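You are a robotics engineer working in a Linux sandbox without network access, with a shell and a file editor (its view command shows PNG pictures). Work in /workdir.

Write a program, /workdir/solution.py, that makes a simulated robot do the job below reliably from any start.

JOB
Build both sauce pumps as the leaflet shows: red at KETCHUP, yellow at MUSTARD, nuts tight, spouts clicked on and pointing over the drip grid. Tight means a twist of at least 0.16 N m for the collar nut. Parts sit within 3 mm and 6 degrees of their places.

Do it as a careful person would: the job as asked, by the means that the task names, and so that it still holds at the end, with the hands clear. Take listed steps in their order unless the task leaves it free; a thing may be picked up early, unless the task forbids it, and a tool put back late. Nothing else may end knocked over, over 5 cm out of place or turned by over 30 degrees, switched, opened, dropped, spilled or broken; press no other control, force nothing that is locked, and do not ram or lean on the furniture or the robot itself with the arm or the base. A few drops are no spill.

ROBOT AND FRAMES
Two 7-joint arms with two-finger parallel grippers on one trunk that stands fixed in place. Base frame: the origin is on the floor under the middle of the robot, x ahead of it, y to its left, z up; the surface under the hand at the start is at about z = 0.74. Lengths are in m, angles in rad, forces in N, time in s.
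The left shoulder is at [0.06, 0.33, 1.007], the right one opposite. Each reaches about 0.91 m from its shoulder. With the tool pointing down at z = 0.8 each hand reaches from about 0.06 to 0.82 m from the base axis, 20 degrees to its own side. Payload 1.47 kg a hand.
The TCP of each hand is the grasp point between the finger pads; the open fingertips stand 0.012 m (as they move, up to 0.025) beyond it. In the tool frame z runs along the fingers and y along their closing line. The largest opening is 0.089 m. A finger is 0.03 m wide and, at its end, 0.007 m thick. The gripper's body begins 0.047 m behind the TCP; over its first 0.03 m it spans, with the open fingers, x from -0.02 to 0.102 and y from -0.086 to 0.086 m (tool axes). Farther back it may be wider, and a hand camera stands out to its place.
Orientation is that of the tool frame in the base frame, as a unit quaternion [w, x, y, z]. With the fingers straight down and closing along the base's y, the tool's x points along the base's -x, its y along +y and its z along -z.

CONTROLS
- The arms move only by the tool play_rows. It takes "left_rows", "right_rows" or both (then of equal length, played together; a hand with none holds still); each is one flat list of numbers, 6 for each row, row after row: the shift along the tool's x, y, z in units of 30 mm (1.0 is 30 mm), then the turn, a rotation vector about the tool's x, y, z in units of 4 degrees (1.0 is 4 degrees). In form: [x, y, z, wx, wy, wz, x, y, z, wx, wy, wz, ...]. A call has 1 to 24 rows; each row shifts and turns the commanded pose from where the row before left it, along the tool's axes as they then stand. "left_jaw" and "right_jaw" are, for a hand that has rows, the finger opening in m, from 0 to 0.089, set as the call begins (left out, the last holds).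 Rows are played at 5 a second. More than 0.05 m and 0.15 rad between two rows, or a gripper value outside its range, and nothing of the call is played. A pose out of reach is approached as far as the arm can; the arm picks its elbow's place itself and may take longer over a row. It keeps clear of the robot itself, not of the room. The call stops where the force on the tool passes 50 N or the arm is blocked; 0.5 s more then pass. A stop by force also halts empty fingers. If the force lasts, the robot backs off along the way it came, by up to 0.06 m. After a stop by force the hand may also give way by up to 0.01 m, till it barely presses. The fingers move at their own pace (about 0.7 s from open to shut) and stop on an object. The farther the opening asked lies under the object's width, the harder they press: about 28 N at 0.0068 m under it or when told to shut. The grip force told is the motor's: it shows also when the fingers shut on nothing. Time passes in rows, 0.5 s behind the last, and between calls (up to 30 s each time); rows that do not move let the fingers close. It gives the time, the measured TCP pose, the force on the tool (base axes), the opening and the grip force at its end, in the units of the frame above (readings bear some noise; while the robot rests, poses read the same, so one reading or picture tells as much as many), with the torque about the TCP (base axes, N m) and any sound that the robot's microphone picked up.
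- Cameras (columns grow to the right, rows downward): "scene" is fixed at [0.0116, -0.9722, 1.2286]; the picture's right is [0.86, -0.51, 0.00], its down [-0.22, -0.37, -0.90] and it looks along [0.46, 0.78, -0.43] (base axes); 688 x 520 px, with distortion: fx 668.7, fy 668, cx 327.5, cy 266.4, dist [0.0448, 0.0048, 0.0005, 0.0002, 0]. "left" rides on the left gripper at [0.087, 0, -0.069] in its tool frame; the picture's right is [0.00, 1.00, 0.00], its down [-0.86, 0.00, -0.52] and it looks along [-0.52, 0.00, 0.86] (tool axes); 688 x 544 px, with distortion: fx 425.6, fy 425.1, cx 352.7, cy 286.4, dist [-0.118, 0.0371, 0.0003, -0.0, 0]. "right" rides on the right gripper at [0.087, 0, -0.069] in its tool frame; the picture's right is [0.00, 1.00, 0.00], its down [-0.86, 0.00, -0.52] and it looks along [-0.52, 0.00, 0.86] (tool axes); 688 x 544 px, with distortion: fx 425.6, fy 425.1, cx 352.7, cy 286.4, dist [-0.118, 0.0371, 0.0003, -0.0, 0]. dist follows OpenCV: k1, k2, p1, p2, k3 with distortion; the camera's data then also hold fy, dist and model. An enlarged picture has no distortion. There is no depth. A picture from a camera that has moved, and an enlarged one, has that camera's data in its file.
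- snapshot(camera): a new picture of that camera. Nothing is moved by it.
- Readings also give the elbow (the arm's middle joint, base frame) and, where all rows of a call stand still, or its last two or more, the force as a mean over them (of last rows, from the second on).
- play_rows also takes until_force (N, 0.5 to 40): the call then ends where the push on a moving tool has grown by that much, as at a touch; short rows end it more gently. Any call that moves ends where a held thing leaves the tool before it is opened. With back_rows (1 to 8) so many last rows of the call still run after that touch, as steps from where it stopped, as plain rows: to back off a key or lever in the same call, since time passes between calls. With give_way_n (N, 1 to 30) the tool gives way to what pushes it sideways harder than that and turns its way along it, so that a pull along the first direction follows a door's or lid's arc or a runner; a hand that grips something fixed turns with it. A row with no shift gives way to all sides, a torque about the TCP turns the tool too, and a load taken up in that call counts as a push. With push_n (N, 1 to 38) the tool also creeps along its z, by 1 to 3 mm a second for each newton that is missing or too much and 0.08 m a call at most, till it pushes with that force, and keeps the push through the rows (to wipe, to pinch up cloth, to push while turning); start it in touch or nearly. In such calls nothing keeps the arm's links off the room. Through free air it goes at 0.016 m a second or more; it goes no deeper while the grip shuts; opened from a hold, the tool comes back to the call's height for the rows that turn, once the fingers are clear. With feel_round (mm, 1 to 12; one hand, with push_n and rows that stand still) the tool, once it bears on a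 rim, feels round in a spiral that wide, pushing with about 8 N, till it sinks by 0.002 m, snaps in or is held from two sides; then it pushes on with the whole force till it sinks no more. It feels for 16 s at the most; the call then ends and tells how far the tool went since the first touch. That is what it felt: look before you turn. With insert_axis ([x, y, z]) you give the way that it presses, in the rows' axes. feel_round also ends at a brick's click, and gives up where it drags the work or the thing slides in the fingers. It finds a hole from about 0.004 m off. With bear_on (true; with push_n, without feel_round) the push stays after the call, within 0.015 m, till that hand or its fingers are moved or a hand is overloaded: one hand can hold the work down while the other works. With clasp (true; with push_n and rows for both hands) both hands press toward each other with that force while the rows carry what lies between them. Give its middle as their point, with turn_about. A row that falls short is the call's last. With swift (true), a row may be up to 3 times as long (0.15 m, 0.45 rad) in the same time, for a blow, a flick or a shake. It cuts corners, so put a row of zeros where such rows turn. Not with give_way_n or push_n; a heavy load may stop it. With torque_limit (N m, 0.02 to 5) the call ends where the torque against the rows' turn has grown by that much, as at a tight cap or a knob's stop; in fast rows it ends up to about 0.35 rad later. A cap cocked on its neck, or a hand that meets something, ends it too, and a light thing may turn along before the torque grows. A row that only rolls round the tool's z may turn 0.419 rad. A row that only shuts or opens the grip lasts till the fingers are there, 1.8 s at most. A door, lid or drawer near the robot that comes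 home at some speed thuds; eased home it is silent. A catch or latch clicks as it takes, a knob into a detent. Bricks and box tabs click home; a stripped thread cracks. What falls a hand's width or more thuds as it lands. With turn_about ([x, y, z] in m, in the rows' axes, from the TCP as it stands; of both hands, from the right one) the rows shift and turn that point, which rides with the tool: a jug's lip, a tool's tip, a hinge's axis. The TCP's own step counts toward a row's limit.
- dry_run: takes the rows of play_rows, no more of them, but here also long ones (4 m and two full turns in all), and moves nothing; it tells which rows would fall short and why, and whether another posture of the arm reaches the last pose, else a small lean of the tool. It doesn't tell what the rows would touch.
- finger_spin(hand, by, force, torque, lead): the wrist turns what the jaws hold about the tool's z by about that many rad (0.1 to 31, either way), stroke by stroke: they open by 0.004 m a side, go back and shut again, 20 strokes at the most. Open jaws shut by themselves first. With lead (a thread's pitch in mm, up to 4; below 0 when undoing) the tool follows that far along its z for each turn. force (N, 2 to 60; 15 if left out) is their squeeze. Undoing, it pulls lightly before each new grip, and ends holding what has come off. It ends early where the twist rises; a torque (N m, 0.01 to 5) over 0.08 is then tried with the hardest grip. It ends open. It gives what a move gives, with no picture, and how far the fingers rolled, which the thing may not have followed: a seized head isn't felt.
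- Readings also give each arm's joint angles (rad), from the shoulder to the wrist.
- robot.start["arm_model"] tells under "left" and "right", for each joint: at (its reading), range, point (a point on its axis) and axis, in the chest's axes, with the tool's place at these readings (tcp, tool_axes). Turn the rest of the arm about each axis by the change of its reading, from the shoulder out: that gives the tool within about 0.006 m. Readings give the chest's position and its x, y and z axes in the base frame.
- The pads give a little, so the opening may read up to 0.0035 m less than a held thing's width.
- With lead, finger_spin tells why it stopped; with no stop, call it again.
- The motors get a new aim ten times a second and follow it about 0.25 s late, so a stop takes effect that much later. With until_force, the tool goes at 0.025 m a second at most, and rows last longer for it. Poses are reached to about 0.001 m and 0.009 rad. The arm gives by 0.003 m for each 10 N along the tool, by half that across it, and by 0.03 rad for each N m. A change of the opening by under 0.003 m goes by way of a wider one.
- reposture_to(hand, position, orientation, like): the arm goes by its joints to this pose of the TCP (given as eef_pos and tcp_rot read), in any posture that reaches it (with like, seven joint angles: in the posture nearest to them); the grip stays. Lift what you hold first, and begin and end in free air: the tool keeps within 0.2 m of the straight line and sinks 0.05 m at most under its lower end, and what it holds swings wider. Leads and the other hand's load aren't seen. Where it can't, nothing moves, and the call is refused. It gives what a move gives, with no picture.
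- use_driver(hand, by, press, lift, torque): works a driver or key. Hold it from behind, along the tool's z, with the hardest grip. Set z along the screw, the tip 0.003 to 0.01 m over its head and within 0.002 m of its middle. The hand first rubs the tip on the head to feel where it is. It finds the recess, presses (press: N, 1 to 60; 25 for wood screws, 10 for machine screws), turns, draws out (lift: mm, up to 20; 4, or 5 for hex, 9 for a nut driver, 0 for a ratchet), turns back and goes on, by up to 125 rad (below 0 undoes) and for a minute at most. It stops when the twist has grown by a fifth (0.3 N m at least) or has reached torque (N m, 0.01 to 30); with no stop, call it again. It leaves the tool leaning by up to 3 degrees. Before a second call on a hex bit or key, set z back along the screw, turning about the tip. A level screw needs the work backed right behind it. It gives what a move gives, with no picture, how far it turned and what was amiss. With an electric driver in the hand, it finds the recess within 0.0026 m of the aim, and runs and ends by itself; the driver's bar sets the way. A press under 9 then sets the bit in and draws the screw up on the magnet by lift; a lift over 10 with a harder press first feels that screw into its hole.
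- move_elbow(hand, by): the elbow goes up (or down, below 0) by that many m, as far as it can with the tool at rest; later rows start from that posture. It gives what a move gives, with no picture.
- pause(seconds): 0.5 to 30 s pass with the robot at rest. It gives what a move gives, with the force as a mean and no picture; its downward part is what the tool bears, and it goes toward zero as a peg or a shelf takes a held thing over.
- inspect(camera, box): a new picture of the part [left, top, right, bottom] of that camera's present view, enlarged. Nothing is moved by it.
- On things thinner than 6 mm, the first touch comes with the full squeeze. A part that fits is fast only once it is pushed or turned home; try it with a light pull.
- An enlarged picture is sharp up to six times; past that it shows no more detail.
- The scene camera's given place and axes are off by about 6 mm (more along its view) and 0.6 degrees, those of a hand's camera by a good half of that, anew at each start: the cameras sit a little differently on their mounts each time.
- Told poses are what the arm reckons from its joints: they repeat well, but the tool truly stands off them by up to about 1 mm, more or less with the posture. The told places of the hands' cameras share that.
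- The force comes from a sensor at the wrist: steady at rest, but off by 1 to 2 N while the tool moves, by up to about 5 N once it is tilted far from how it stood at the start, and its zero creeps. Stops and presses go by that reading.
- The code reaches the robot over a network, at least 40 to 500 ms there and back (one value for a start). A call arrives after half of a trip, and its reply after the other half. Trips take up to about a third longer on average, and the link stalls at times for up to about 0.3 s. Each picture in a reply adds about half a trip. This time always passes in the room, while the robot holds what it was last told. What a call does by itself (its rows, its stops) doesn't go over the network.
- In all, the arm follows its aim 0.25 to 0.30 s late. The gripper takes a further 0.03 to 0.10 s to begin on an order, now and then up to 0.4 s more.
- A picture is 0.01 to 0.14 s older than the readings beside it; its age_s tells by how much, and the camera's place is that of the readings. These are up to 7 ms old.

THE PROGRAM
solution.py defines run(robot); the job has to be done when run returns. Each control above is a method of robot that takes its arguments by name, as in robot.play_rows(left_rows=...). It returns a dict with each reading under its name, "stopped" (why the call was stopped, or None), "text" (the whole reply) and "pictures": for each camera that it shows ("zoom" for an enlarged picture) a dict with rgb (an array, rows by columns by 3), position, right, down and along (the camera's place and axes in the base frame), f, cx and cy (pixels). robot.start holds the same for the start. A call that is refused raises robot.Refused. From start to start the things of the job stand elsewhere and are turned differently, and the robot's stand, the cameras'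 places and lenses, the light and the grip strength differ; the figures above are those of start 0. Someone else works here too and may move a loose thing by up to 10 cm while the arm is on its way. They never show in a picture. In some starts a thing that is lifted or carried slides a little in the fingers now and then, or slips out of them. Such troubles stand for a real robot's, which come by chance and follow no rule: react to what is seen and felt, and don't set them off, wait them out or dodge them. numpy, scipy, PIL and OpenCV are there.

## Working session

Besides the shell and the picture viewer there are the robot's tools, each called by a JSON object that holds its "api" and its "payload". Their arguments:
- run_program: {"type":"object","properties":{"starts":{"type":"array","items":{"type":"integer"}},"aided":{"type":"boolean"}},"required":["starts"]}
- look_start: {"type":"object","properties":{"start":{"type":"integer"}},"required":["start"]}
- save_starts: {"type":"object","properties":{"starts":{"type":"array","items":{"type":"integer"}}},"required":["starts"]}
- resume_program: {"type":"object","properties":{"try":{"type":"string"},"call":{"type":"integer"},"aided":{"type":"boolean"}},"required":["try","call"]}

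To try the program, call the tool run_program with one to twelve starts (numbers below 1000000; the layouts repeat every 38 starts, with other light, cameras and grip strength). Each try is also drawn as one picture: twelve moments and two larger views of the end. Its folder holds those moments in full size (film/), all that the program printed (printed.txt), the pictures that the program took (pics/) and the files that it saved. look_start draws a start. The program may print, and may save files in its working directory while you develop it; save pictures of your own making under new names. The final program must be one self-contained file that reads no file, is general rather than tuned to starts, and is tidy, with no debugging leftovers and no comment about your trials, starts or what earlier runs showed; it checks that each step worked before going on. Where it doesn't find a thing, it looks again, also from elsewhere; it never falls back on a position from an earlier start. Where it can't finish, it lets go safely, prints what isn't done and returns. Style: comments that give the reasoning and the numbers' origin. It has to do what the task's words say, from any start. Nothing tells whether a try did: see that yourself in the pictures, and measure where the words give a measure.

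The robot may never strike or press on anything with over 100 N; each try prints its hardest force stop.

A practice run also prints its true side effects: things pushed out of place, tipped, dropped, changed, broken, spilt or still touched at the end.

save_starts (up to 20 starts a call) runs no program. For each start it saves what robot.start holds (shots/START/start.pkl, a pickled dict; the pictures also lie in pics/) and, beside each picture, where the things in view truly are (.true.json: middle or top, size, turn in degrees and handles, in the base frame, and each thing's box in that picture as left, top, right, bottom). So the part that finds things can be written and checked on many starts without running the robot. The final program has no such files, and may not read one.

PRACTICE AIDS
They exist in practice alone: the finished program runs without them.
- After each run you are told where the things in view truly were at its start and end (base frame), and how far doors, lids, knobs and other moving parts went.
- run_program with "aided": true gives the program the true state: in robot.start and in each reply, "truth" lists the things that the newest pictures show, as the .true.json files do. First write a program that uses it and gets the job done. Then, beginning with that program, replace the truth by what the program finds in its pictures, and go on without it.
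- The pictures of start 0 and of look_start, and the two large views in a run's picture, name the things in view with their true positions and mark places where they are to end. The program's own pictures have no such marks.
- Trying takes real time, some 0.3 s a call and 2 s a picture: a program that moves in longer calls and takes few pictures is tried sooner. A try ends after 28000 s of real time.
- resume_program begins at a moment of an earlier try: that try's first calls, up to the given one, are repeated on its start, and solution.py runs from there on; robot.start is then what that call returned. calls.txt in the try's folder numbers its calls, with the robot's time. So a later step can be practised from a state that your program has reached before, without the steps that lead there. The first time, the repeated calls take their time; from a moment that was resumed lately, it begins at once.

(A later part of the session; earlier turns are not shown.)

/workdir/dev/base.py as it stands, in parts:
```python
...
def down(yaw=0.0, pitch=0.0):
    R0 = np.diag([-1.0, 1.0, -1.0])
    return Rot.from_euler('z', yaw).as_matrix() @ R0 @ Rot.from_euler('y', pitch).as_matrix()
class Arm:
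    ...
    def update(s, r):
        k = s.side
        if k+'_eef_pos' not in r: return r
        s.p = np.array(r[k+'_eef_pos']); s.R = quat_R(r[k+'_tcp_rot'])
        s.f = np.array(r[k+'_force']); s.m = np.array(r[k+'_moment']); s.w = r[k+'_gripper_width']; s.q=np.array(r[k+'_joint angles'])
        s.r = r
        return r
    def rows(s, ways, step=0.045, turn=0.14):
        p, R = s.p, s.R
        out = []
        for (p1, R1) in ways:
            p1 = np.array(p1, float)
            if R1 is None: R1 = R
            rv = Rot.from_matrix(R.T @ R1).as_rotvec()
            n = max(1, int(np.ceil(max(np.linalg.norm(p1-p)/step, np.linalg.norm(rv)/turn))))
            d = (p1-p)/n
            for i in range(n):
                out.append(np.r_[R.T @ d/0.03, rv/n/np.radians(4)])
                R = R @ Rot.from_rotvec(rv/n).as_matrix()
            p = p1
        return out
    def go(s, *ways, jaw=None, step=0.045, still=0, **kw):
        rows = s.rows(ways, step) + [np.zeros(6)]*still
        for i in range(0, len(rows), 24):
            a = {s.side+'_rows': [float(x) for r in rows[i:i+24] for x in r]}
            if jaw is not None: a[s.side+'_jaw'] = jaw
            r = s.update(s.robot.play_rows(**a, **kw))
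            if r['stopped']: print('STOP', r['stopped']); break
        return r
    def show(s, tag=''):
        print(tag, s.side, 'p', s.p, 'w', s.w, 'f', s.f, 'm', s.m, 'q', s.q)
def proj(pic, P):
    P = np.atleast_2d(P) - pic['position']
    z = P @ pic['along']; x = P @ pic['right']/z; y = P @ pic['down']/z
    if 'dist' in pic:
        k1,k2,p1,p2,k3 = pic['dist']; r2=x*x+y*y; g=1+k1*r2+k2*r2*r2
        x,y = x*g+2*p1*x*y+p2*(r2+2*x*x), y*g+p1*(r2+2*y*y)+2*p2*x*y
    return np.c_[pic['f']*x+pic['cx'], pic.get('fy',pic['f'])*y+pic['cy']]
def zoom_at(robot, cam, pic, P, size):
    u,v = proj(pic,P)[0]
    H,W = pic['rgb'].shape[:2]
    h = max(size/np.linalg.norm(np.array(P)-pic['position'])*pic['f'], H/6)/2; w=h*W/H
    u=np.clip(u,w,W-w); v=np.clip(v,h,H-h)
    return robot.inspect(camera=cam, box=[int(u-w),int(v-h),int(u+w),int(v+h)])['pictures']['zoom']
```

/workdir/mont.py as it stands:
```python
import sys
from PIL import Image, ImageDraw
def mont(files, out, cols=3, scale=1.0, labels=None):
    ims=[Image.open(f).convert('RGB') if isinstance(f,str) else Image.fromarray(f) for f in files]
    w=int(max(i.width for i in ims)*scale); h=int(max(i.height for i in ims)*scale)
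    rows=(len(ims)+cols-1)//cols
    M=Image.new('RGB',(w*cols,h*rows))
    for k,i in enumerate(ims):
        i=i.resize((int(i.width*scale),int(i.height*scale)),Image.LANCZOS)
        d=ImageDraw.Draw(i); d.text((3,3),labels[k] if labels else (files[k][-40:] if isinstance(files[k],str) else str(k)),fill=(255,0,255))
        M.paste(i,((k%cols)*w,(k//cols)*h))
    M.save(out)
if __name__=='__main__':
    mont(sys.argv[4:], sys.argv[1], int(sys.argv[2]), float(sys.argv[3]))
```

View /workdir/v/a.png

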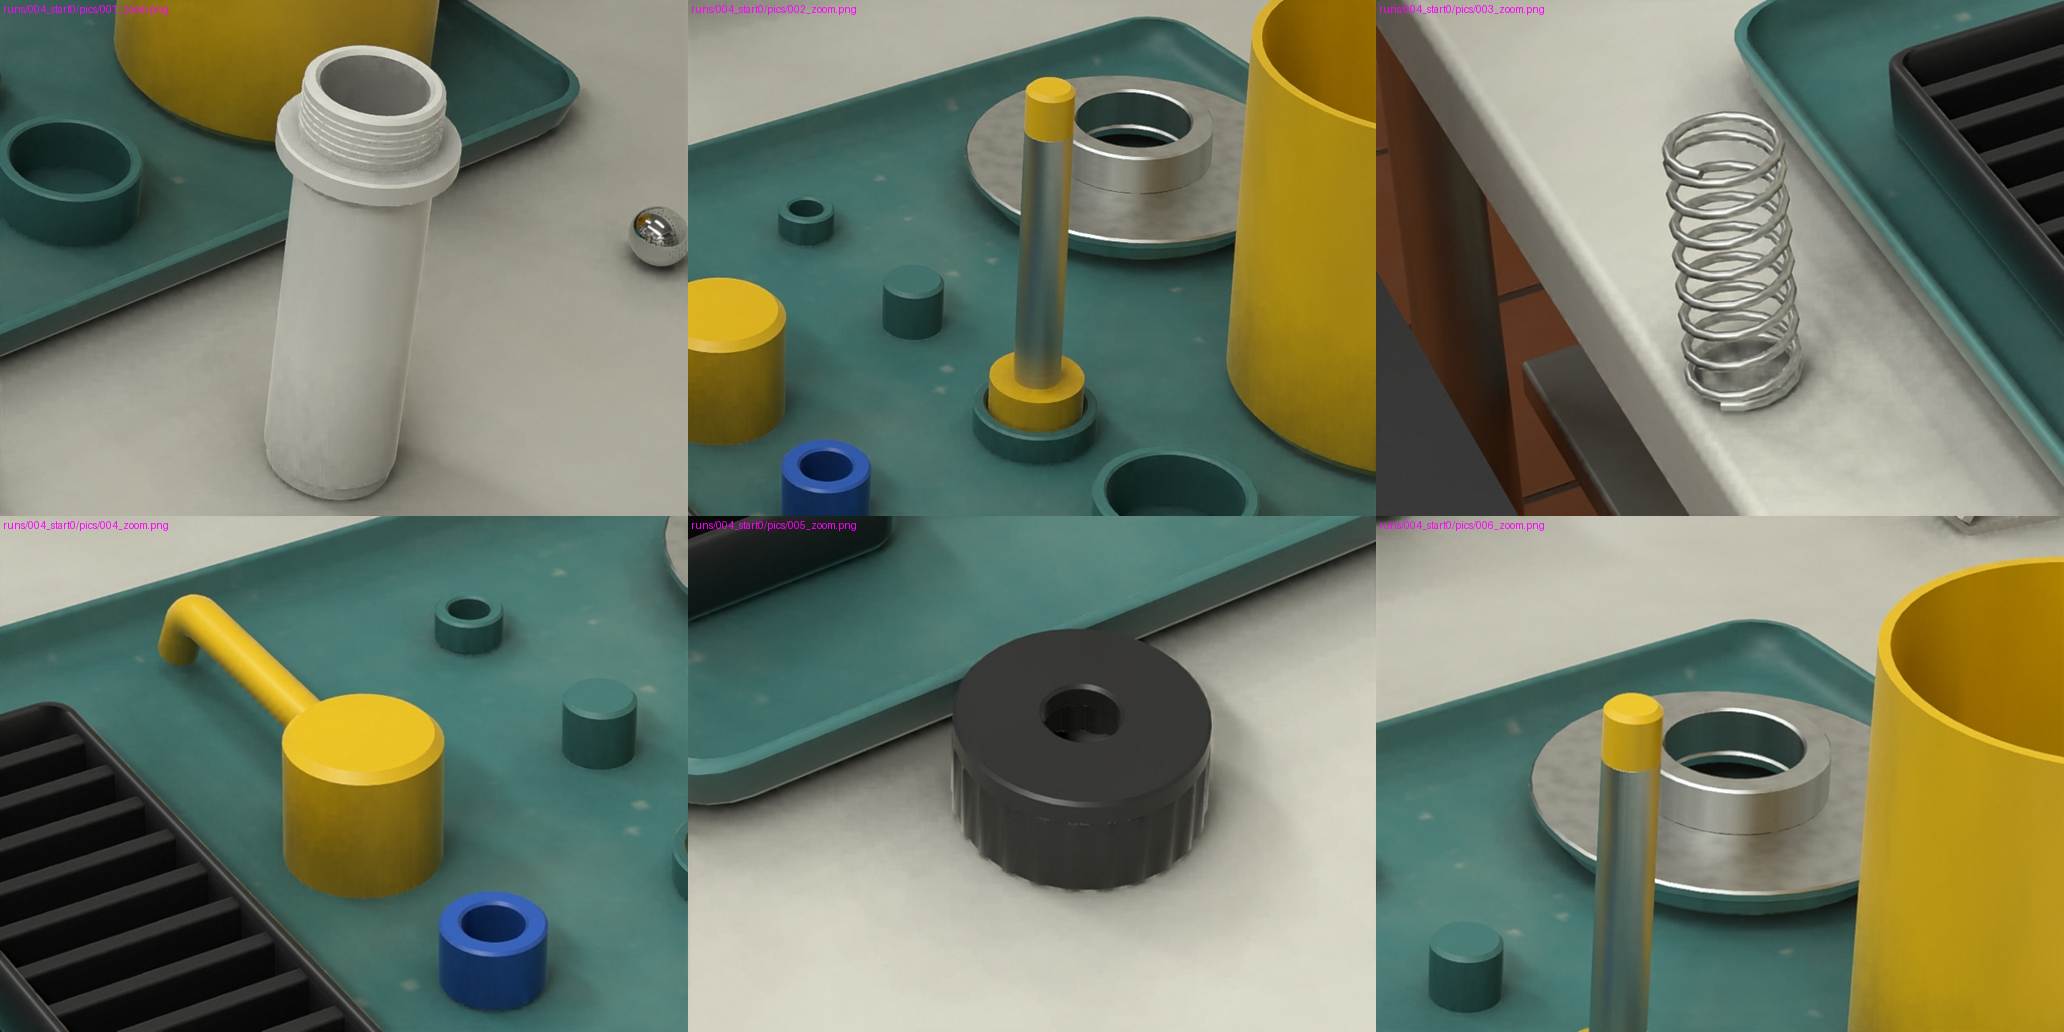

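View /workdir/v/b.png

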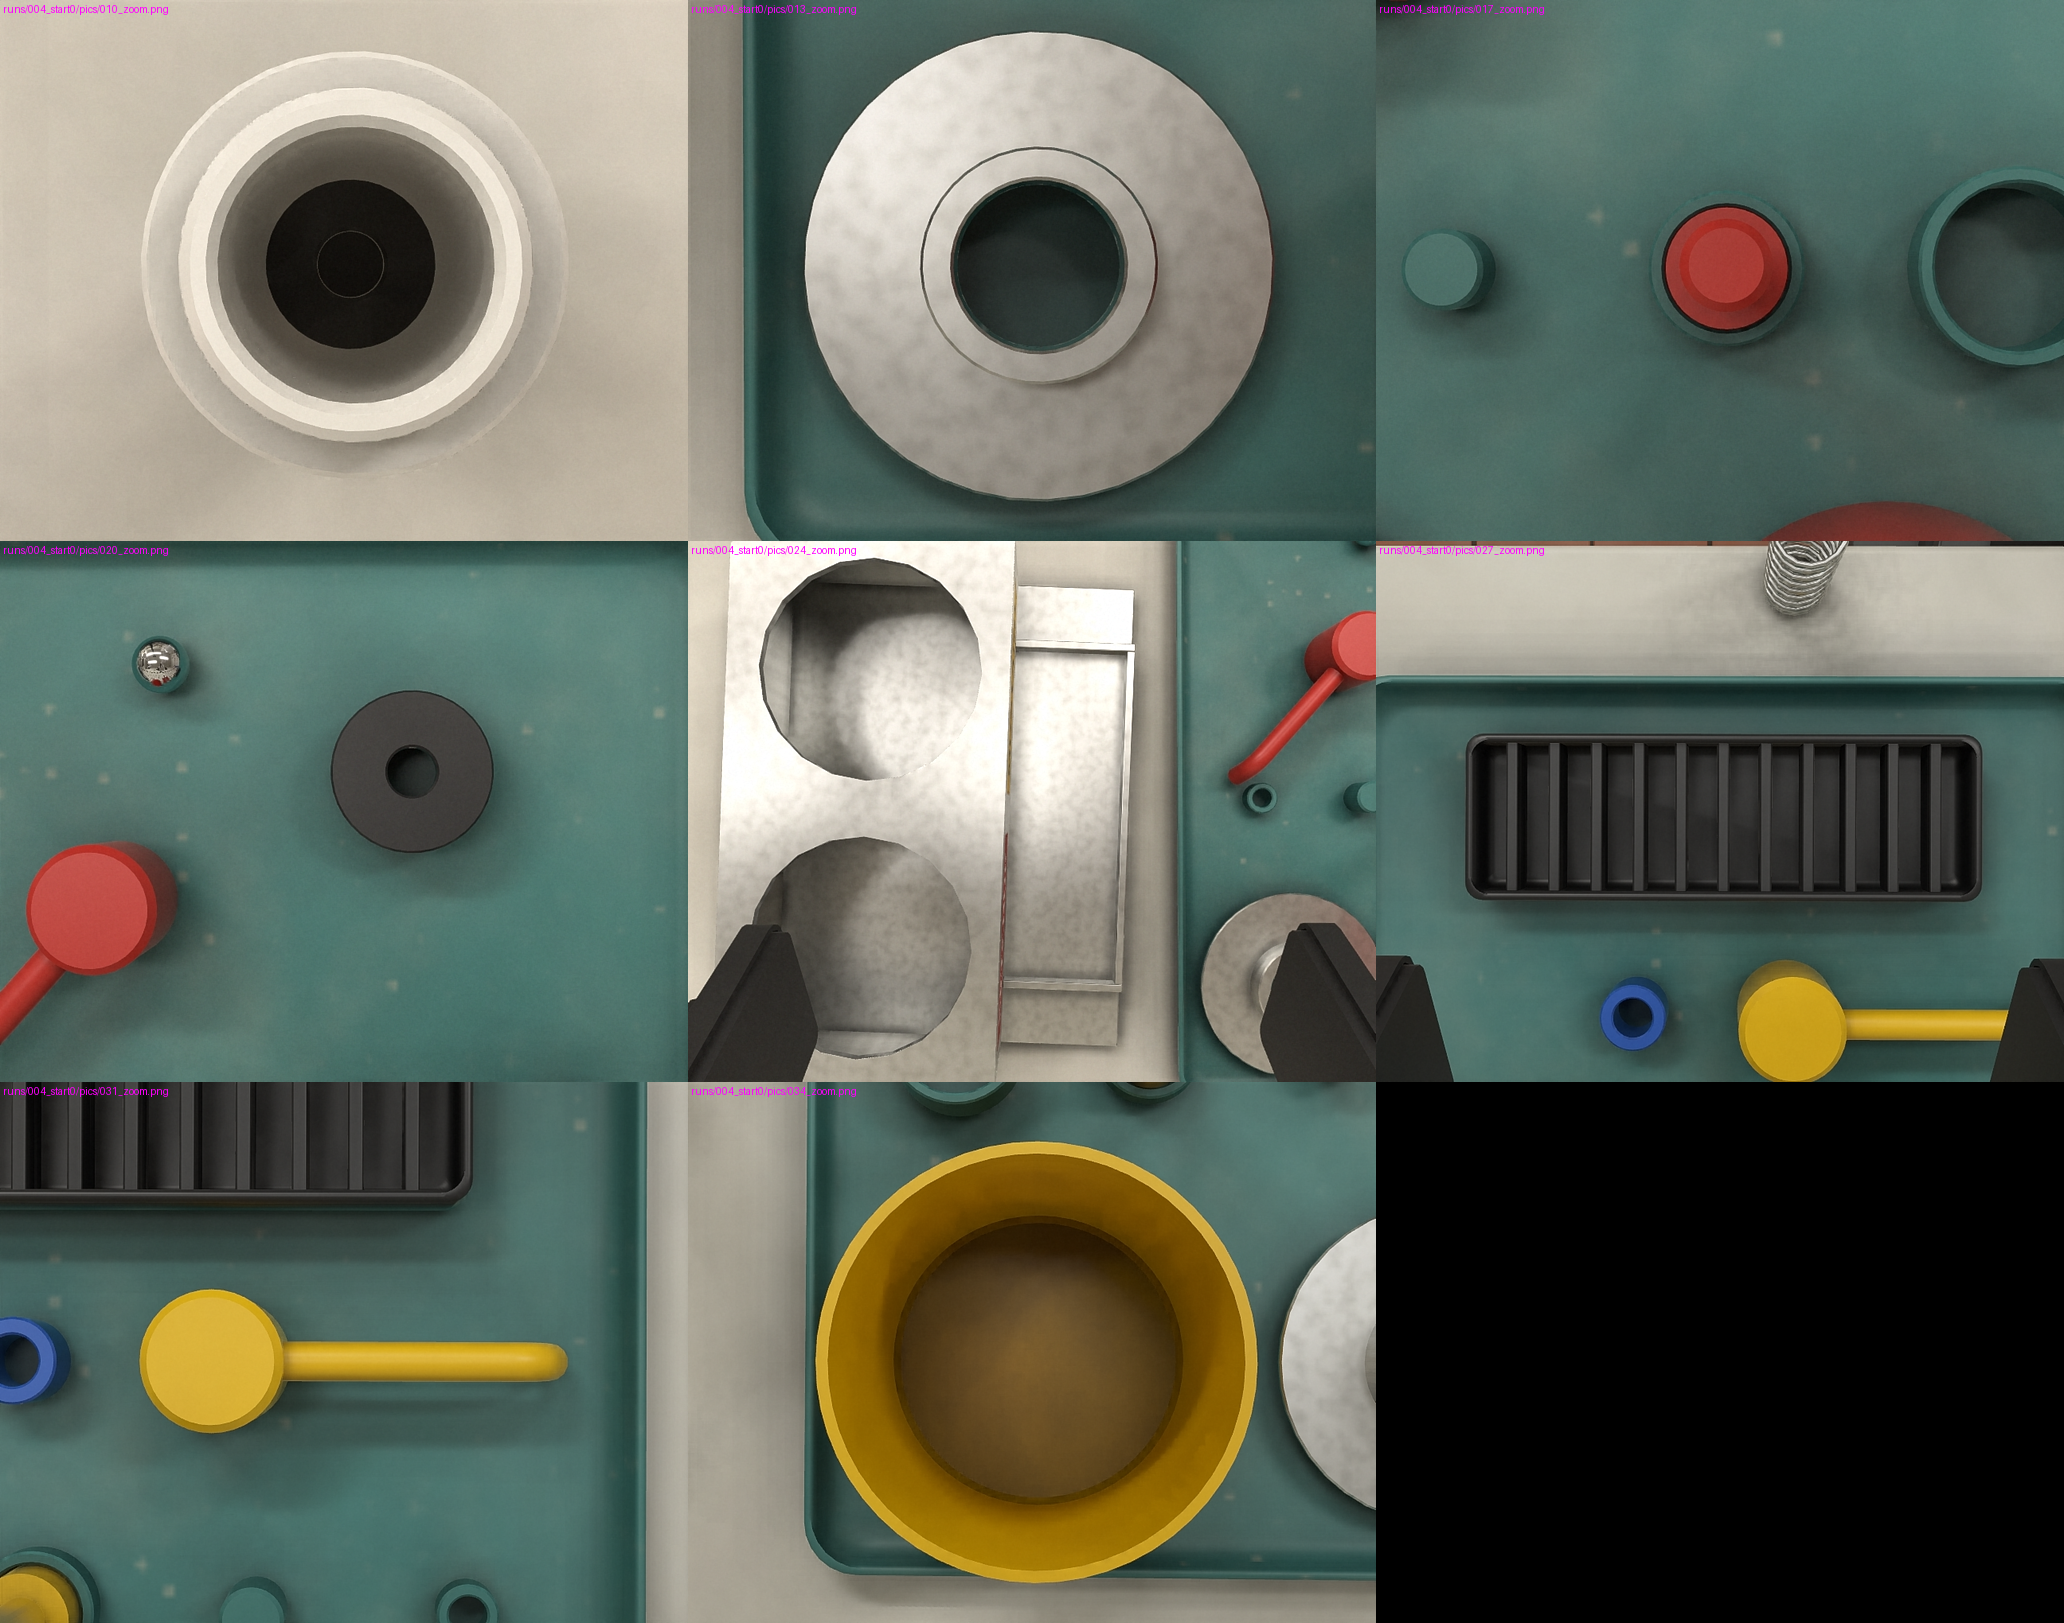

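```bash
cd /workdir; cat > dev/tools.py <<'EOF'
import json, numpy as np, cv2, glob, sys
from PIL import Image
sys.path.insert(0,'/workdir'); sys.path.insert(0,'/workdir/dev')
from base import proj
from mont import mont
def load(path):
    d=json.load(open(path.replace('.png','.json')))
    d={k:(np.array(v,float) if isinstance(v,list) else v) for k,v in d.items()}
    d['rgb']=np.array(Image.open(path).convert('RGB'))
    return d
def back(pic,u,v,z):
    x=(u-pic['cx'])/pic['f']; y=(v-pic['cy'])/pic.get('fy',pic['f'])
    if 'dist' in pic:
        x0,y0=x,y
        for i in range(8):
            r2=x*x+y*y; g=1+pic['dist'][0]*r2+pic['dist'][1]*r2*r2; x,y=x0/g,y0/g
    d=pic['along']+x*pic['right']+y*pic['down']
    return pic['position']+d*(z-pic['position'][2])/d[2]
def rect(pic,c,z,half,res,yaw=0):
    n=int(2*half/res); a=(np.arange(n)-(n-1)/2)*res
    A,B=np.meshgrid(a,-a); cs,sn=np.cos(yaw),np.sin(yaw)
    P=np.stack([c[0]+cs*A-sn*B,c[1]+sn*A+cs*B,np.full_like(A,z)],-1).reshape(-1,3)
    uv=proj(pic,P).astype(np.float32).reshape(n,n,2)
    return cv2.remap(pic['rgb'],uv[...,0],uv[...,1],cv2.INTER_LINEAR)
EOF
cat > dev/m1.py <<'EOF'
from tools import *
from scipy.optimize import minimize
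from scipy.ndimage import map_coordinates, gaussian_filter
from scipy.signal import find_peaks
def prof(f,uv,z,rmax):
    pic=load('/workdir/runs/004_start0/pics/'+f)
    g=gaussian_filter(pic['rgb'].astype(float),(0.7,0.7,0))
    c=back(pic,*uv,z); rs=np.arange(0.002,rmax,0.00005); th=np.linspace(0,2*np.pi,180,endpoint=False)
    def P(c):
        X=np.stack([c[0]+rs[:,None]*np.cos(th),c[1]+rs[:,None]*np.sin(th),np.full((len(rs),180),z)],-1).reshape(-1,3)
        uv=proj(pic,X); I=np.stack([map_coordinates(g[...,k],[uv[:,1],uv[:,0]],order=1).reshape(len(rs),180).mean(1) for k in range(3)],-1)
        return np.gradient(I,axis=0)
    r=minimize(lambda x:-(P(c[:2]+x*1e-3)**2).sum(),[0,0],method='Nelder-Mead',options=dict(initial_simplex=[[0,0],[.3,0],[0,.3]],xatol=.02,fatol=1e3))
    c=c[:2]+r.x*1e-3; d=P(c); m=np.linalg.norm(d,axis=1)
    pk,_=find_peaks(m,height=m.max()*0.08,distance=5)
    print(f,'cam z',pic['position'][2],'c',c.round(4),'D:',[(round(rs[i]*2000,1),round(d[i].sum())) for i in pk])
prof('010_zoom.png',(356,265),0.852,0.024)
prof('013_zoom.png',(351,265),0.766,0.052)
prof('017_zoom.png',(350,267),0.844,0.012)
prof('017_zoom.png',(350,267),0.758,0.018)
prof('020_zoom.png',(412,231),0.763,0.025)
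prof('020_zoom.png',(92,368),0.774,0.02)
prof('020_zoom.png',(158,123),0.752,0.01)
prof('027_zoom.png',(257,476),0.758,0.014)
prof('031_zoom.png',(211,278),0.774,0.02)
prof('034_zoom.png',(348,280),0.844,0.05)
pic=load('/workdir/runs/004_start0/pics/023_left.png')
mont([rect(pic,[0.436,-0.043],z,0.14,0.0004,np.radians(178)) for z in (0.806,0.743)],'/workdir/v/a.png',2)
EOF
cd dev; python3 m1.py; pip list 2>/dev/null | head -30
```

```text
010_zoom.png cam z 1.0225 c [0.4475 0.424 ] D: [(np.float64(5.1), 5), (np.float64(14.9), 10), (np.float64(16.6), 9), (np.float64(25.8), 54), (np.float64(28.0), 27), (np.float64(31.0), -18), (np.float64(32.9), -23), (np.float64(38.8), 6), (np.float64(39.9), -12)]
013_zoom.png cam z 1.004 c [0.5267 0.1359] D: [(np.float64(31.8), 6), (np.float64(33.7), 18), (np.float64(35.0), 30), (np.float64(45.8), -31), (np.float64(46.9), 25), (np.float64(92.1), -34)]
017_zoom.png cam z 1.0043 c [0.4295 0.2332] D: [(np.float64(9.3), -5), (np.float64(16.2), -31), (np.float64(17.3), 25), (np.float64(20.0), -6)]
017_zoom.png cam z 1.0043 c [0.429 0.233] D: [(np.float64(14.3), -3), (np.float64(24.9), -21), (np.float64(26.6), 16), (np.float64(30.7), -4)]
020_zoom.png cam z 1.0041 c [0.3186 0.2484] D: [(np.float64(13.3), 3), (np.float64(14.8), 8), (np.float64(43.7), -7), (np.float64(44.9), 11)]
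020_zoom.png cam z 1.0041 c [0.3558 0.1625] D: [(np.float64(30.7), -9), (np.float64(34.2), 0)]
020_zoom.png cam z 1.0041 c [0.2875 0.1752] D: [(np.float64(5.0), 1), (np.float64(6.5), 7), (np.float64(8.3), -12), (np.float64(9.8), 3), (np.float64(11.6), -4), (np.float64(15.7), 2)]
027_zoom.png cam z 1.0042 c [ 0.364  -0.4135] D: [(np.float64(12.8), 11), (np.float64(20.8), -6)]
031_zoom.png cam z 1.0041 c [ 0.3665 -0.3606] D: [(np.float64(29.0), -7), (np.float64(32.6), -17)]
034_zoom.png cam z 1.051 c [ 0.5265 -0.4442] D: [(np.float64(59.6), 2), (np.float64(84.6), 23), (np.float64(89.6), -28)]
```

View /workdir/v/a.png

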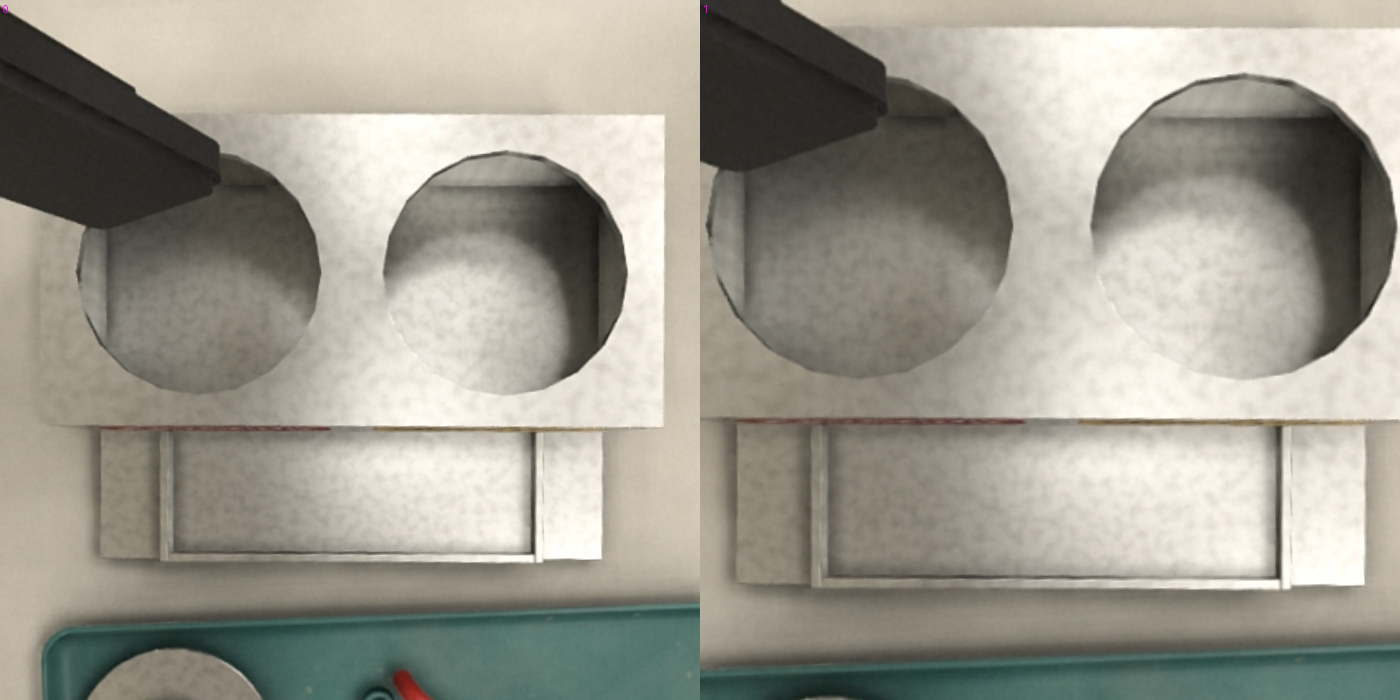

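```bash
cd /workdir; cat > dev/e3.py <<'EOF'
def run(robot):
    np.set_printoptions(precision=4, suppress=True)
    L, R = Arm(robot,'left'), Arm(robot,'right')
    sc = robot.start['pictures']['scene']
    # gripper shape, seen by the scene camera
    a = np.arctan2(sc['along'][1], sc['along'][0])
    P=[0.42,-0.33,1.10]
    R.go((P, down(a-np.pi/2)))
    R.show()
    zoom_at(robot,'scene',sc,[0.40,-0.33,1.16],0.22)
    R.go((P, down(a)))
    zoom_at(robot,'scene',sc,[0.42,-0.33,1.16],0.22)
    R.go((P, down(a)), jaw=0.03, still=3)
    zoom_at(robot,'scene',sc,[0.42,-0.33,1.16],0.22)
    # fingertip reach
    R.go(([0.42,-0.19,1.0], down(np.pi/2)), ([0.42,-0.19,0.90], None))
    for w in (0.089,0.06,0.03,0.0):
        R.go(([0.42,-0.18,0.80], None), jaw=w, still=2)
        R.go(([0.42,-0.18,0.775], None))
        r=R.go(([0.42,-0.18,0.74], None), until_force=3)
        R.show('touch')
        R.update(robot.pause(seconds=0.5)); R.show('rest')
        R.go(([0.42,-0.18,0.80], None)); R.show('up')
    R.go(([0.42,-0.19,0.95], None))
    # calibration views of the lid
    for A,c in ((L,[0.528,0.135]),(R,[0.525,-0.325])):
        for yaw,z,w in ((0,0.93,0.089),(1.4,0.93,0.089),(-0.9,0.93,0.089),(0,1.05,0.089)):
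            A.go(([c[0]-0.01*np.cos(yaw),c[1]-0.01*np.sin(yaw),z], down(yaw)), jaw=w, still=1)
            A.show()
            robot.snapshot(camera=A.side)
        A.go(([0.4,c[1]*1.5,1.05], down(0)), jaw=0, still=2)
        robot.snapshot(camera=A.side)
EOF
cat dev/base.py dev/e3.py > solution.py
```

```text
(no output)
```

{"api": "run_program", "payload": {"starts": [0]}}

```text
start 0: the program ran to its end; ended at 71 s after 48 calls; force stops 0; side effects: none; picture: runs/005_start0/film.png
truly, at the start (base frame, m): sauce pump stand middle [0.436, -0.043, 0.773], turned 178.0 degrees; drip grid middle [0.298, -0.385, 0.753], turned -90.0 degrees; red sauce jar middle [0.525, 0.265, 0.794], turned -90.0 degrees; pump lid middle [0.528, 0.135, 0.755], turned 11.0 degrees; pump cylinder middle [0.448, 0.423, 0.796], turned 96.0 degrees; valve ball middle [0.289, 0.177, 0.752], turned -41.0 degrees; return spring middle [0.527, 0.363, 0.767], turned -23.0 degrees; red-tipped plunger middle [0.43, 0.232, 0.794], turned -90.0 degrees; portion ring middle [0.293, 0.347, 0.747], turned -145.0 degrees; yellow sauce jar middle [0.525, -0.445, 0.794], turned -90.0 degrees; pump lid middle [0.525, -0.325, 0.755], turned -90.0 degrees; pump cylinder middle [0.426, -0.582, 0.796], turned -167.0 degrees; valve ball middle [0.557, -0.567, 0.748], turned 130.0 degrees; return spring middle [0.215, -0.36, 0.767], turned -135.0 degrees; yellow-tipped plunger middle [0.43, -0.412, 0.794], turned -90.0 degrees; portion ring middle [0.365, -0.415, 0.751], turned -90.0 degrees
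truly, at the end (base frame, m): sauce pump stand middle [0.436, -0.043, 0.773], turned 178.0 degrees; drip grid middle [0.298, -0.385, 0.753], turned -90.0 degrees; red sauce jar middle [0.525, 0.265, 0.794], turned -90.0 degrees; pump lid middle [0.528, 0.135, 0.755], turned 11.0 degrees; pump cylinder middle [0.448, 0.423, 0.796], turned 96.0 degrees; valve ball middle [0.289, 0.177, 0.752], turned -41.0 degrees; return spring middle [0.527, 0.363, 0.767], turned -23.0 degrees; red-tipped plunger middle [0.43, 0.232, 0.794], turned -90.0 degrees; portion ring middle [0.293, 0.347, 0.747], turned -145.0 degrees; yellow sauce jar middle [0.525, -0.445, 0.794], turned -90.0 degrees; pump lid middle [0.525, -0.325, 0.755], turned -90.0 degrees; pump cylinder middle [0.426, -0.582, 0.796], turned -167.0 degrees; valve ball middle [0.557, -0.567, 0.748], turned 130.0 degrees; return spring middle [0.215, -0.36, 0.767], turned -135.0 degrees; yellow-tipped plunger middle [0.43, -0.412, 0.794], turned -90.0 degrees; portion ring middle [0.365, -0.415, 0.751], turned -90.0 degrees
[ 2.744 -1.929 -0.454  2.044 -1.386  2.717 -3.061]
up right p [ 0.4192 -0.2193  1.0185] w 0.0888 f [0.6 0.2 0.2] m [-0.03  0.1  -0.01] q [ 2.744 -1.929 -0.454  2.044 -1.386  2.717 -3.061]
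touch right p [ 0.4192 -0.2193  1.0185] w 0.0597 f [0.5 0.  0.2] m [ 0.    0.07 -0.01] q [ 2.744 -1.929 -0.454  2.044 -1.386  2.717 -3.061]
rest right p [ 0.4192 -0.2193  1.0185] w 0.0597 f [ 0.5 -0.2  0.1] m [0.02 0.08 0.  ] q [ 2.744 -1.929 -0.454  2.044 -1.386  2.717 -3.061]
up right p [ 0.4192 -0.2193  1.0185] w 0.0597 f [ 0.5 -0.1  0.3] m [0.01 0.07 0.  ] q [ 2.744 -1.929 -0.454  2.044 -1.386  2.717 -3.061]
touch right p [ 0.4192 -0.2193  1.0185] w 0.0297 f [ 0.5 -0.2  0.5] m [0.03 0.08 0.  ] q [ 2.744 -1.929 -0.454  2.044 -1.386  2.717 -3.061]
rest right p [ 0.4192 -0.2193  1.0185] w 0.0297 f [0.4 0.1 0.4] m [-0.02  0.06  0.  ] q [ 2.744 -1.929 -0.454  2.044 -1.386  2.717 -3.061]
up right p [ 0.4192 -0.2193  1.0185] w 0.0297 f [0.6 0.2 0.1] m [-0.04  0.1  -0.01] q [ 2.744 -1.929 -0.454  2.044 -1.386  2.717 -3.061]
touch right p [ 0.4192 -0.2193  1.0185] w 0.0 f [0.5 0.1 0.4] m [-0.03  0.09  0.  ] q [ 2.744 -1.929 -0.454  2.044 -1.386  2.717 -3.061]
rest right p [ 0.4192 -0.2193  1.0185] w 0.0 f [0.5 0.  0.3] m [ 0.    0.07 -0.01] q [ 2.744 -1.929 -0.454  2.044 -1.386  2.717 -3.061]
up right p [ 0.4192 -0.2193  1.0185] w 0.0 f [0.4 0.  0.4] m [-0.01  0.07  0.  ] q [ 2.744 -1.929 -0.454  2.044 -1.386  2.717 -3.061]
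 left p [0.5175 0.1349 0.9296] w 0.0888 f [0.4 0.1 0.3] m [-0.01  0.06 -0.01] q [ 0.616  0.133 -0.222  1.995  0.033  1.019 -2.763]
 left p [0.5269 0.1249 0.9298] w 0.0888 f [ 0.3 -0.2 -0.1] m [ 0.03  0.04 -0.01] q [ 0.674  0.175 -0.276  1.944  0.056  1.03  -1.365]
 left p [0.5221 0.1437 0.9303] w 0.0888 f [0.1 0.3 0.3] m [-0.02  0.02 -0.01] q [-0.876  0.836  1.593  1.936 -0.866  1.339 -3.054]
 left p [0.5186 0.1339 1.0504] w 0.0888 f [ 0.6 -0.1  0.1] m [ 0.01  0.09 -0.01] q [-0.862  0.546  1.613  1.689 -0.548  1.496 -2.339]
 right p [ 0.5149 -0.3244  0.9297] w 0.0888 f [ 0.2 -0.2  0.2] m [0.02 0.03 0.  ] q [ 2.051 -1.719 -1.03   2.026 -1.457  2.121 -2.213]
 right p [ 0.5197 -0.3308  0.9303] w 0.0888 f [0.2 0.5 0.2] m [-0.07  0.02  0.  ] q [ 2.065 -1.745 -1.009  2.014 -1.491  2.15  -3.061]
 right p [ 0.5189 -0.3169  0.9302] w 0.0888 f [ 0.1  0.  -0.2] m [-0.02  0.01  0.  ] q [ 2.063 -1.688 -1.049  2.016 -1.45   2.094 -1.307]
 right p [ 0.5152 -0.3255  1.0497] w 0.0888 f [ 0.  -0.1  0. ] m [0.01 0.01 0.  ] q [ 2.194 -1.506 -0.838  1.763 -1.316  2.267 -2.206]
```

```bash
cd /workdir; d=$(ls -d runs/* | tail -1); head -8 $d/printed.txt; ls $d/pics/*.png | xargs -n1 basename | tr '\n' ' '; python3 mont.py v/a.png 3 0.9 $(ls $d/pics/*zoom.png) $(ls $d/pics/*left.png | sed -n '2p;3p;6p')
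```

```text
 right p [ 0.4197 -0.3304  1.099 ] w 0.0888 f [0.5 1.  0.2] m [-0.13  0.08 -0.01] q [ 0.693 -0.478 -0.524  2.046 -0.23   1.515 -2.375]
touch right p [ 0.4192 -0.2193  1.0185] w 0.0888 f [ 0.1 -0.2  0.4] m [ 0.03  0.02 -0.01] q [ 2.744 -1.929 -0.454  2.044 -1.386  2.717 -3.061]
rest right p [ 0.4192 -0.2193  1.0185] w 0.0888 f [0.3 0.1 0.3] m [-0.02  0.05  0.  ] q [ 2.744 -1.929 -0.454  2.044 -1.386  2.717 -3.061]
up right p [ 0.4192 -0.2193  1.0185] w 0.0888 f [0.6 0.2 0.2] m [-0.03  0.1  -0.01] q [ 2.744 -1.929 -0.454  2.044 -1.386  2.717 -3.061]
touch right p [ 0.4192 -0.2193  1.0185] w 0.0597 f [0.5 0.  0.2] m [ 0.    0.07 -0.01] q [ 2.744 -1.929 -0.454  2.044 -1.386  2.717 -3.061]
rest right p [ 0.4192 -0.2193  1.0185] w 0.0597 f [ 0.5 -0.2  0.1] m [0.02 0.08 0.  ] q [ 2.744 -1.929 -0.454  2.044 -1.386  2.717 -3.061]
up right p [ 0.4192 -0.2193  1.0185] w 0.0597 f [ 0.5 -0.1  0.3] m [0.01 0.07 0.  ] q [ 2.744 -1.929 -0.454  2.044 -1.386  2.717 -3.061]
touch right p [ 0.4192 -0.2193  1.0185] w 0.0297 f [ 0.5 -0.2  0.5] m [0.03 0.08 0.  ] q [ 2.744 -1.929 -0.454  2.044 -1.386  2.717 -3.061]
000_left.png 000_right.png 000_scene.png 002_zoom.png 005_zoom.png 007_zoom.png 036_left.png 039_left.png 042_left.png 044_left.png 047_left.png 049_right.png 052_right.png 054_right.png 057_right.png 059_right.png 
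```

View /workdir/v/a.png

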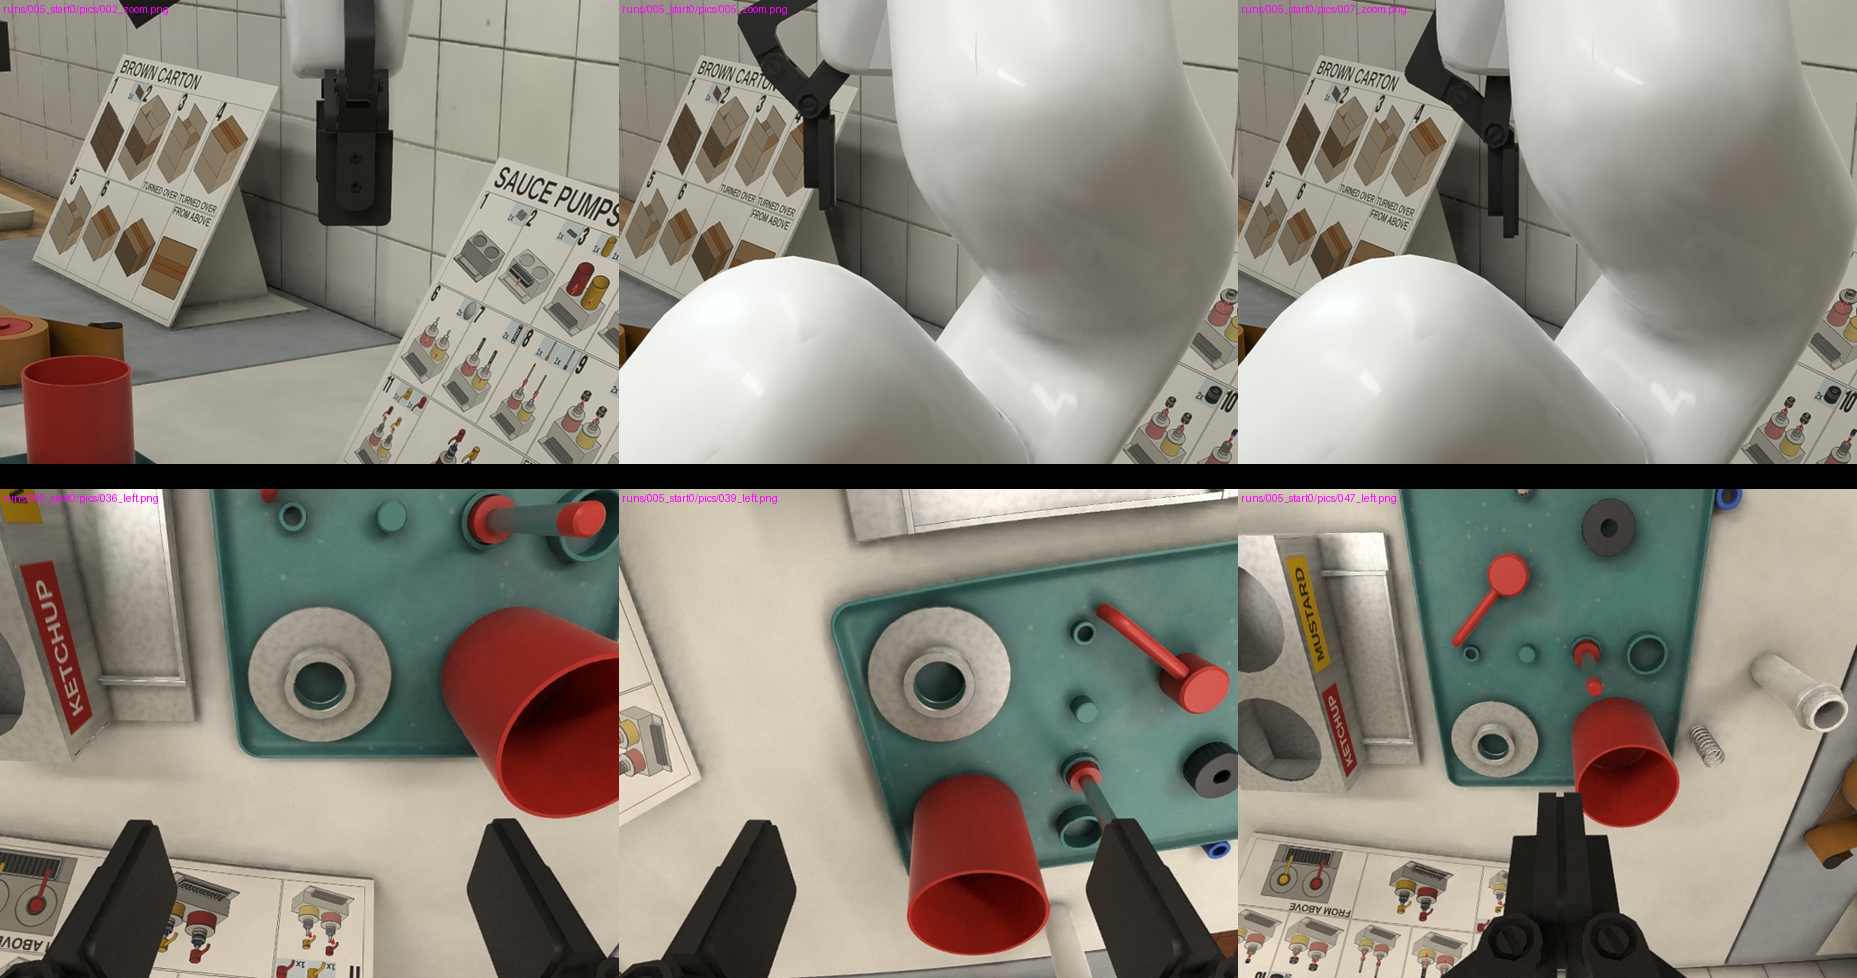

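```bash
cd /workdir; cat > dev/cal1.py <<'EOF'
from tools import *
from scipy.optimize import least_squares
from scipy.spatial.transform import Rotation as Rot
from scipy.ndimage import gaussian_filter1d
np.set_printoptions(precision=4,suppress=True,linewidth=150)
def corr(pic,d):
    A=np.c_[pic['right'],pic['down'],pic['along']]
    q=dict(pic); q['position']=pic['position']+A@d[:3]; B=A@Rot.from_rotvec(d[3:]).as_matrix()
    q['right'],q['down'],q['along']=B.T; return q
def backs(pic,uv,z):
    x=(uv[:,0]-pic['cx'])/pic['f']; y=(uv[:,1]-pic['cy'])/pic.get('fy',pic['f'])
    if 'dist' in pic:
        x0,y0=x,y;k1,k2,p1,p2,_=pic['dist']
        for i in range(12):
            r2=x*x+y*y; g=1+k1*r2+k2*r2*r2; x,y=(x0-2*p1*x*y-p2*(r2+2*x*x))/g,(y0-p1*(r2+2*y*y)-2*p2*x*y)/g
    d=pic['along']+x[:,None]*pic['right']+y[:,None]*pic['down']
    return pic['position']+d*((z-pic['position'][2])/d[:,2])[:,None]
def edges(pic,c,r,z,S,N=120):
    px=np.linalg.norm(np.r_[c,z]-pic['position'])/pic['f']
    th=np.arange(N)*2*np.pi/N; s=np.arange(-S-3*px,S+3*px,px/3)
    X=np.stack([c[0]+(r+s)*np.cos(th)[:,None],c[1]+(r+s)*np.sin(th)[:,None],np.full((N,len(s)),z)],-1)
    uv=proj(pic,X.reshape(-1,3)).reshape(N,-1,2).astype(np.float32)
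    I=cv2.remap(pic['rgb'].astype(np.float32),uv[...,0],uv[...,1],cv2.INTER_LINEAR,borderValue=(np.nan,)*3)
    g=np.linalg.norm(gaussian_filter1d(I,2,axis=1,order=1),axis=2)*3
    out=[]
    for k in range(N):
        if np.isnan(g[k]).any(): continue
        w=g[k]*np.exp(-.5*(s/S)**2); pk=np.r_[False,(g[k,1:-1]>g[k,:-2])&(g[k,1:-1]>=g[k,2:]),False]&(abs(s)<S)
        if not pk.any(): continue
        i=np.argmax(w*pk)
        if g[k,i]<5: continue
        a,b,cc=g[k,i-1:i+2]; o=.5*(a-cc)/(a-2*b+cc)
        out.append(uv[k,i]+o*(uv[k,i+1]-uv[k,i-1])/2)
    return np.array(out).reshape(-1,2)
def calib(pics,objs,rings,free):
    d=np.zeros(6); C=np.array(objs,float); RG=np.array([r[1:] for r in rings],float); RG0=RG.copy()
    for S in (0.005,0.003,0.0015,0.0008,0.0006):
        obs=[(p,k,edges(corr(p,d),C[rings[k][0]],*RG[k],S)) for p in pics for k in range(len(rings))]
        def res(x):
            d=x[:6]*1e-3;C=x[6:6+len(objs)*2].reshape(-1,2)*1e-3;RG=x[6+len(objs)*2:].reshape(-1,2)*1e-3
            o=[(np.linalg.norm(backs(corr(p,d),uv,RG[k,1])[:,:2]-C[rings[k][0]],axis=1)-RG[k,0])*1e3 for p,k,uv in obs if len(uv)]
            return np.concatenate(o+[((RG-RG0)*1e3*np.where(free,0.1 if S<0.002 else 30,1000)).ravel(),x[:6]*0.05])
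        r=least_squares(res,np.r_[d,C.ravel(),RG.ravel()]*1e3,loss='cauchy',f_scale=S*250)
        x=r.x*1e-3;d=x[:6];C=x[6:6+len(objs)*2].reshape(-1,2);RG=x[6+len(objs)*2:].reshape(-1,2)
    print('d mm/mrad',d*1e3,'C',C.ravel(),'med',np.median(abs(r.fun))); print('  D',RG[:,0]*2e3,'z',RG[:,1])
    return d
if __name__=='__main__':
  rings=[(0,0.046,0.844),(0,0.0435,0.844),(1,0.048,0.753),(1,0.0165,0.766),(1,0.023,0.766)]
  free=np.array([[1,0],[1,0],[1,1],[1,1],[1,1]],bool)
  for side,objs in (('left',[[0.525,0.265],[0.528,0.135]]),('right',[[0.525,-0.445],[0.525,-0.325]])):
    pics=[load(f) for f in sorted(glob.glob(f'/workdir/runs/005_start0/pics/*{side}.png'))]
    pics+=[load(f) for f in sorted(glob.glob(f'/workdir/runs/004_start0/pics/*{side}.png'))[1:]]
    d=calib(pics,objs,rings,free); np.save(f'd0_{side}.npy',d)
EOF
cd dev; python3 cal1.py; python3 -c "import cv2,scipy,numpy;print(cv2.__version__,scipy.__version__,numpy.__version__)"; which gcc g++ cc
```

```text
d mm/mrad [-1.7056  0.4508  5.3251 -2.067   1.5297  5.1889] C [0.526  0.2651 0.5277 0.1346] med 0.14958770181730008
  D [90.1965 90.19   95.2048 33.4133 44.7112] z [0.844  0.844  0.7536 0.7652 0.766 ]
d mm/mrad [-0.0909 -1.1849 -7.0555  2.3797 -3.0783 -2.1445] C [ 0.5257 -0.4454  0.5249 -0.3249] med 0.17702505852221911
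  D [89.7823 89.8138 95.2744 33.3185 44.7748] z [0.844  0.844  0.7527 0.7644 0.7652]
4.12.0 1.16.1 2.3.5which: no gcc in (/usr/local/sbin:/usr/local/bin:/usr/sbin:/usr/bin:/sbin:/bin)
which: no g++ in (/usr/local/sbin:/usr/local/bin:/usr/sbin:/usr/bin:/sbin:/bin)
which: no cc in (/usr/local/sbin:/usr/local/bin:/usr/sbin:/usr/bin:/sbin:/bin)
```

```bash
cd /workdir; python3 - <<'EOF'
s=open('dev/base.py').read()
s=s.replace("""            rv = Rot.from_matrix(R.T @ R1).as_rotvec()
""","""            rv = Rot.from_matrix(R.T @ R1).as_rotvec()
""")
s+='''
def both(robot, L, R, wl, wr):
    a, b = L.rows(wl), R.rows(wr)
    n = max(len(a), len(b)); a += [np.zeros(6)]*(n-len(a)); b += [np.zeros(6)]*(n-len(b))
    for i in range(0, n, 24):
        r = robot.play_rows(left_rows=[float(x) for q in a[i:i+24] for x in q], right_rows=[float(x) for q in b[i:i+24] for x in q])
        L.update(r); R.update(r)
    return r
def extra(r):
    return [l for l in r['text'].split('\\n') if not l.startswith(('left_','right_','chest','t:'))]
'''
open('dev/base.py','w').write(s)
EOF
cat > dev/e4.py <<'EOF'
def run(robot):
    np.set_printoptions(precision=4, suppress=True)
    t0=time.time()
    L, R = Arm(robot,'left'), Arm(robot,'right')
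    for (x,y,yaw) in [(0.42,0.45,0.3),(0.55,0.30,np.pi/2),(0.62,0.45,np.pi),(0.58,0.17,np.pi),(0.60,0.36,1.5*np.pi)]:
        r=both(robot,L,R,[([x,y-0.06,1.06],down(yaw))],[([x,-y-0.08,1.06],down(-yaw))])
        L.show(); R.show(); print(extra(r))
        robot.snapshot(camera='left'); robot.snapshot(camera='right')
    print(time.time()-t0, r['t'])
    if abs(robot.start['left_eef_pos'][0]-0.4309)>1e-3: return
    both(robot,L,R,[([0.3,0.4,1.06],down(np.pi))],[([0.42,-0.18,1.0],down(-np.pi/2))])
    R.show('a')
    for i in range(3):
        R.update(robot.play_rows(right_rows=[0]*6)); R.show('zero')
    for w in (0.089,0.06,0.03,0.0):
        R.go(([0.42,-0.18,0.80], None), jaw=w, still=2)
        R.go(([0.42,-0.18,0.775], None))
        r=R.go(([0.42,-0.18,0.74], None), until_force=3)
        R.show('touch'); print(extra(r))
        R.update(robot.play_rows(right_rows=[0]*12)); R.show('rest')
        R.go(([0.42,-0.18,0.80], None)); R.show('up')
    R.go(([0.42,-0.19,1.06], None))
    r=R.go(([0.85,-0.33,1.06], None)); R.show('far'); print(extra(r), r['stopped'])
    print(time.time()-t0, r['t'])
EOF
cat dev/base.py dev/e4.py > solution.py
```

```text
(no output)
```

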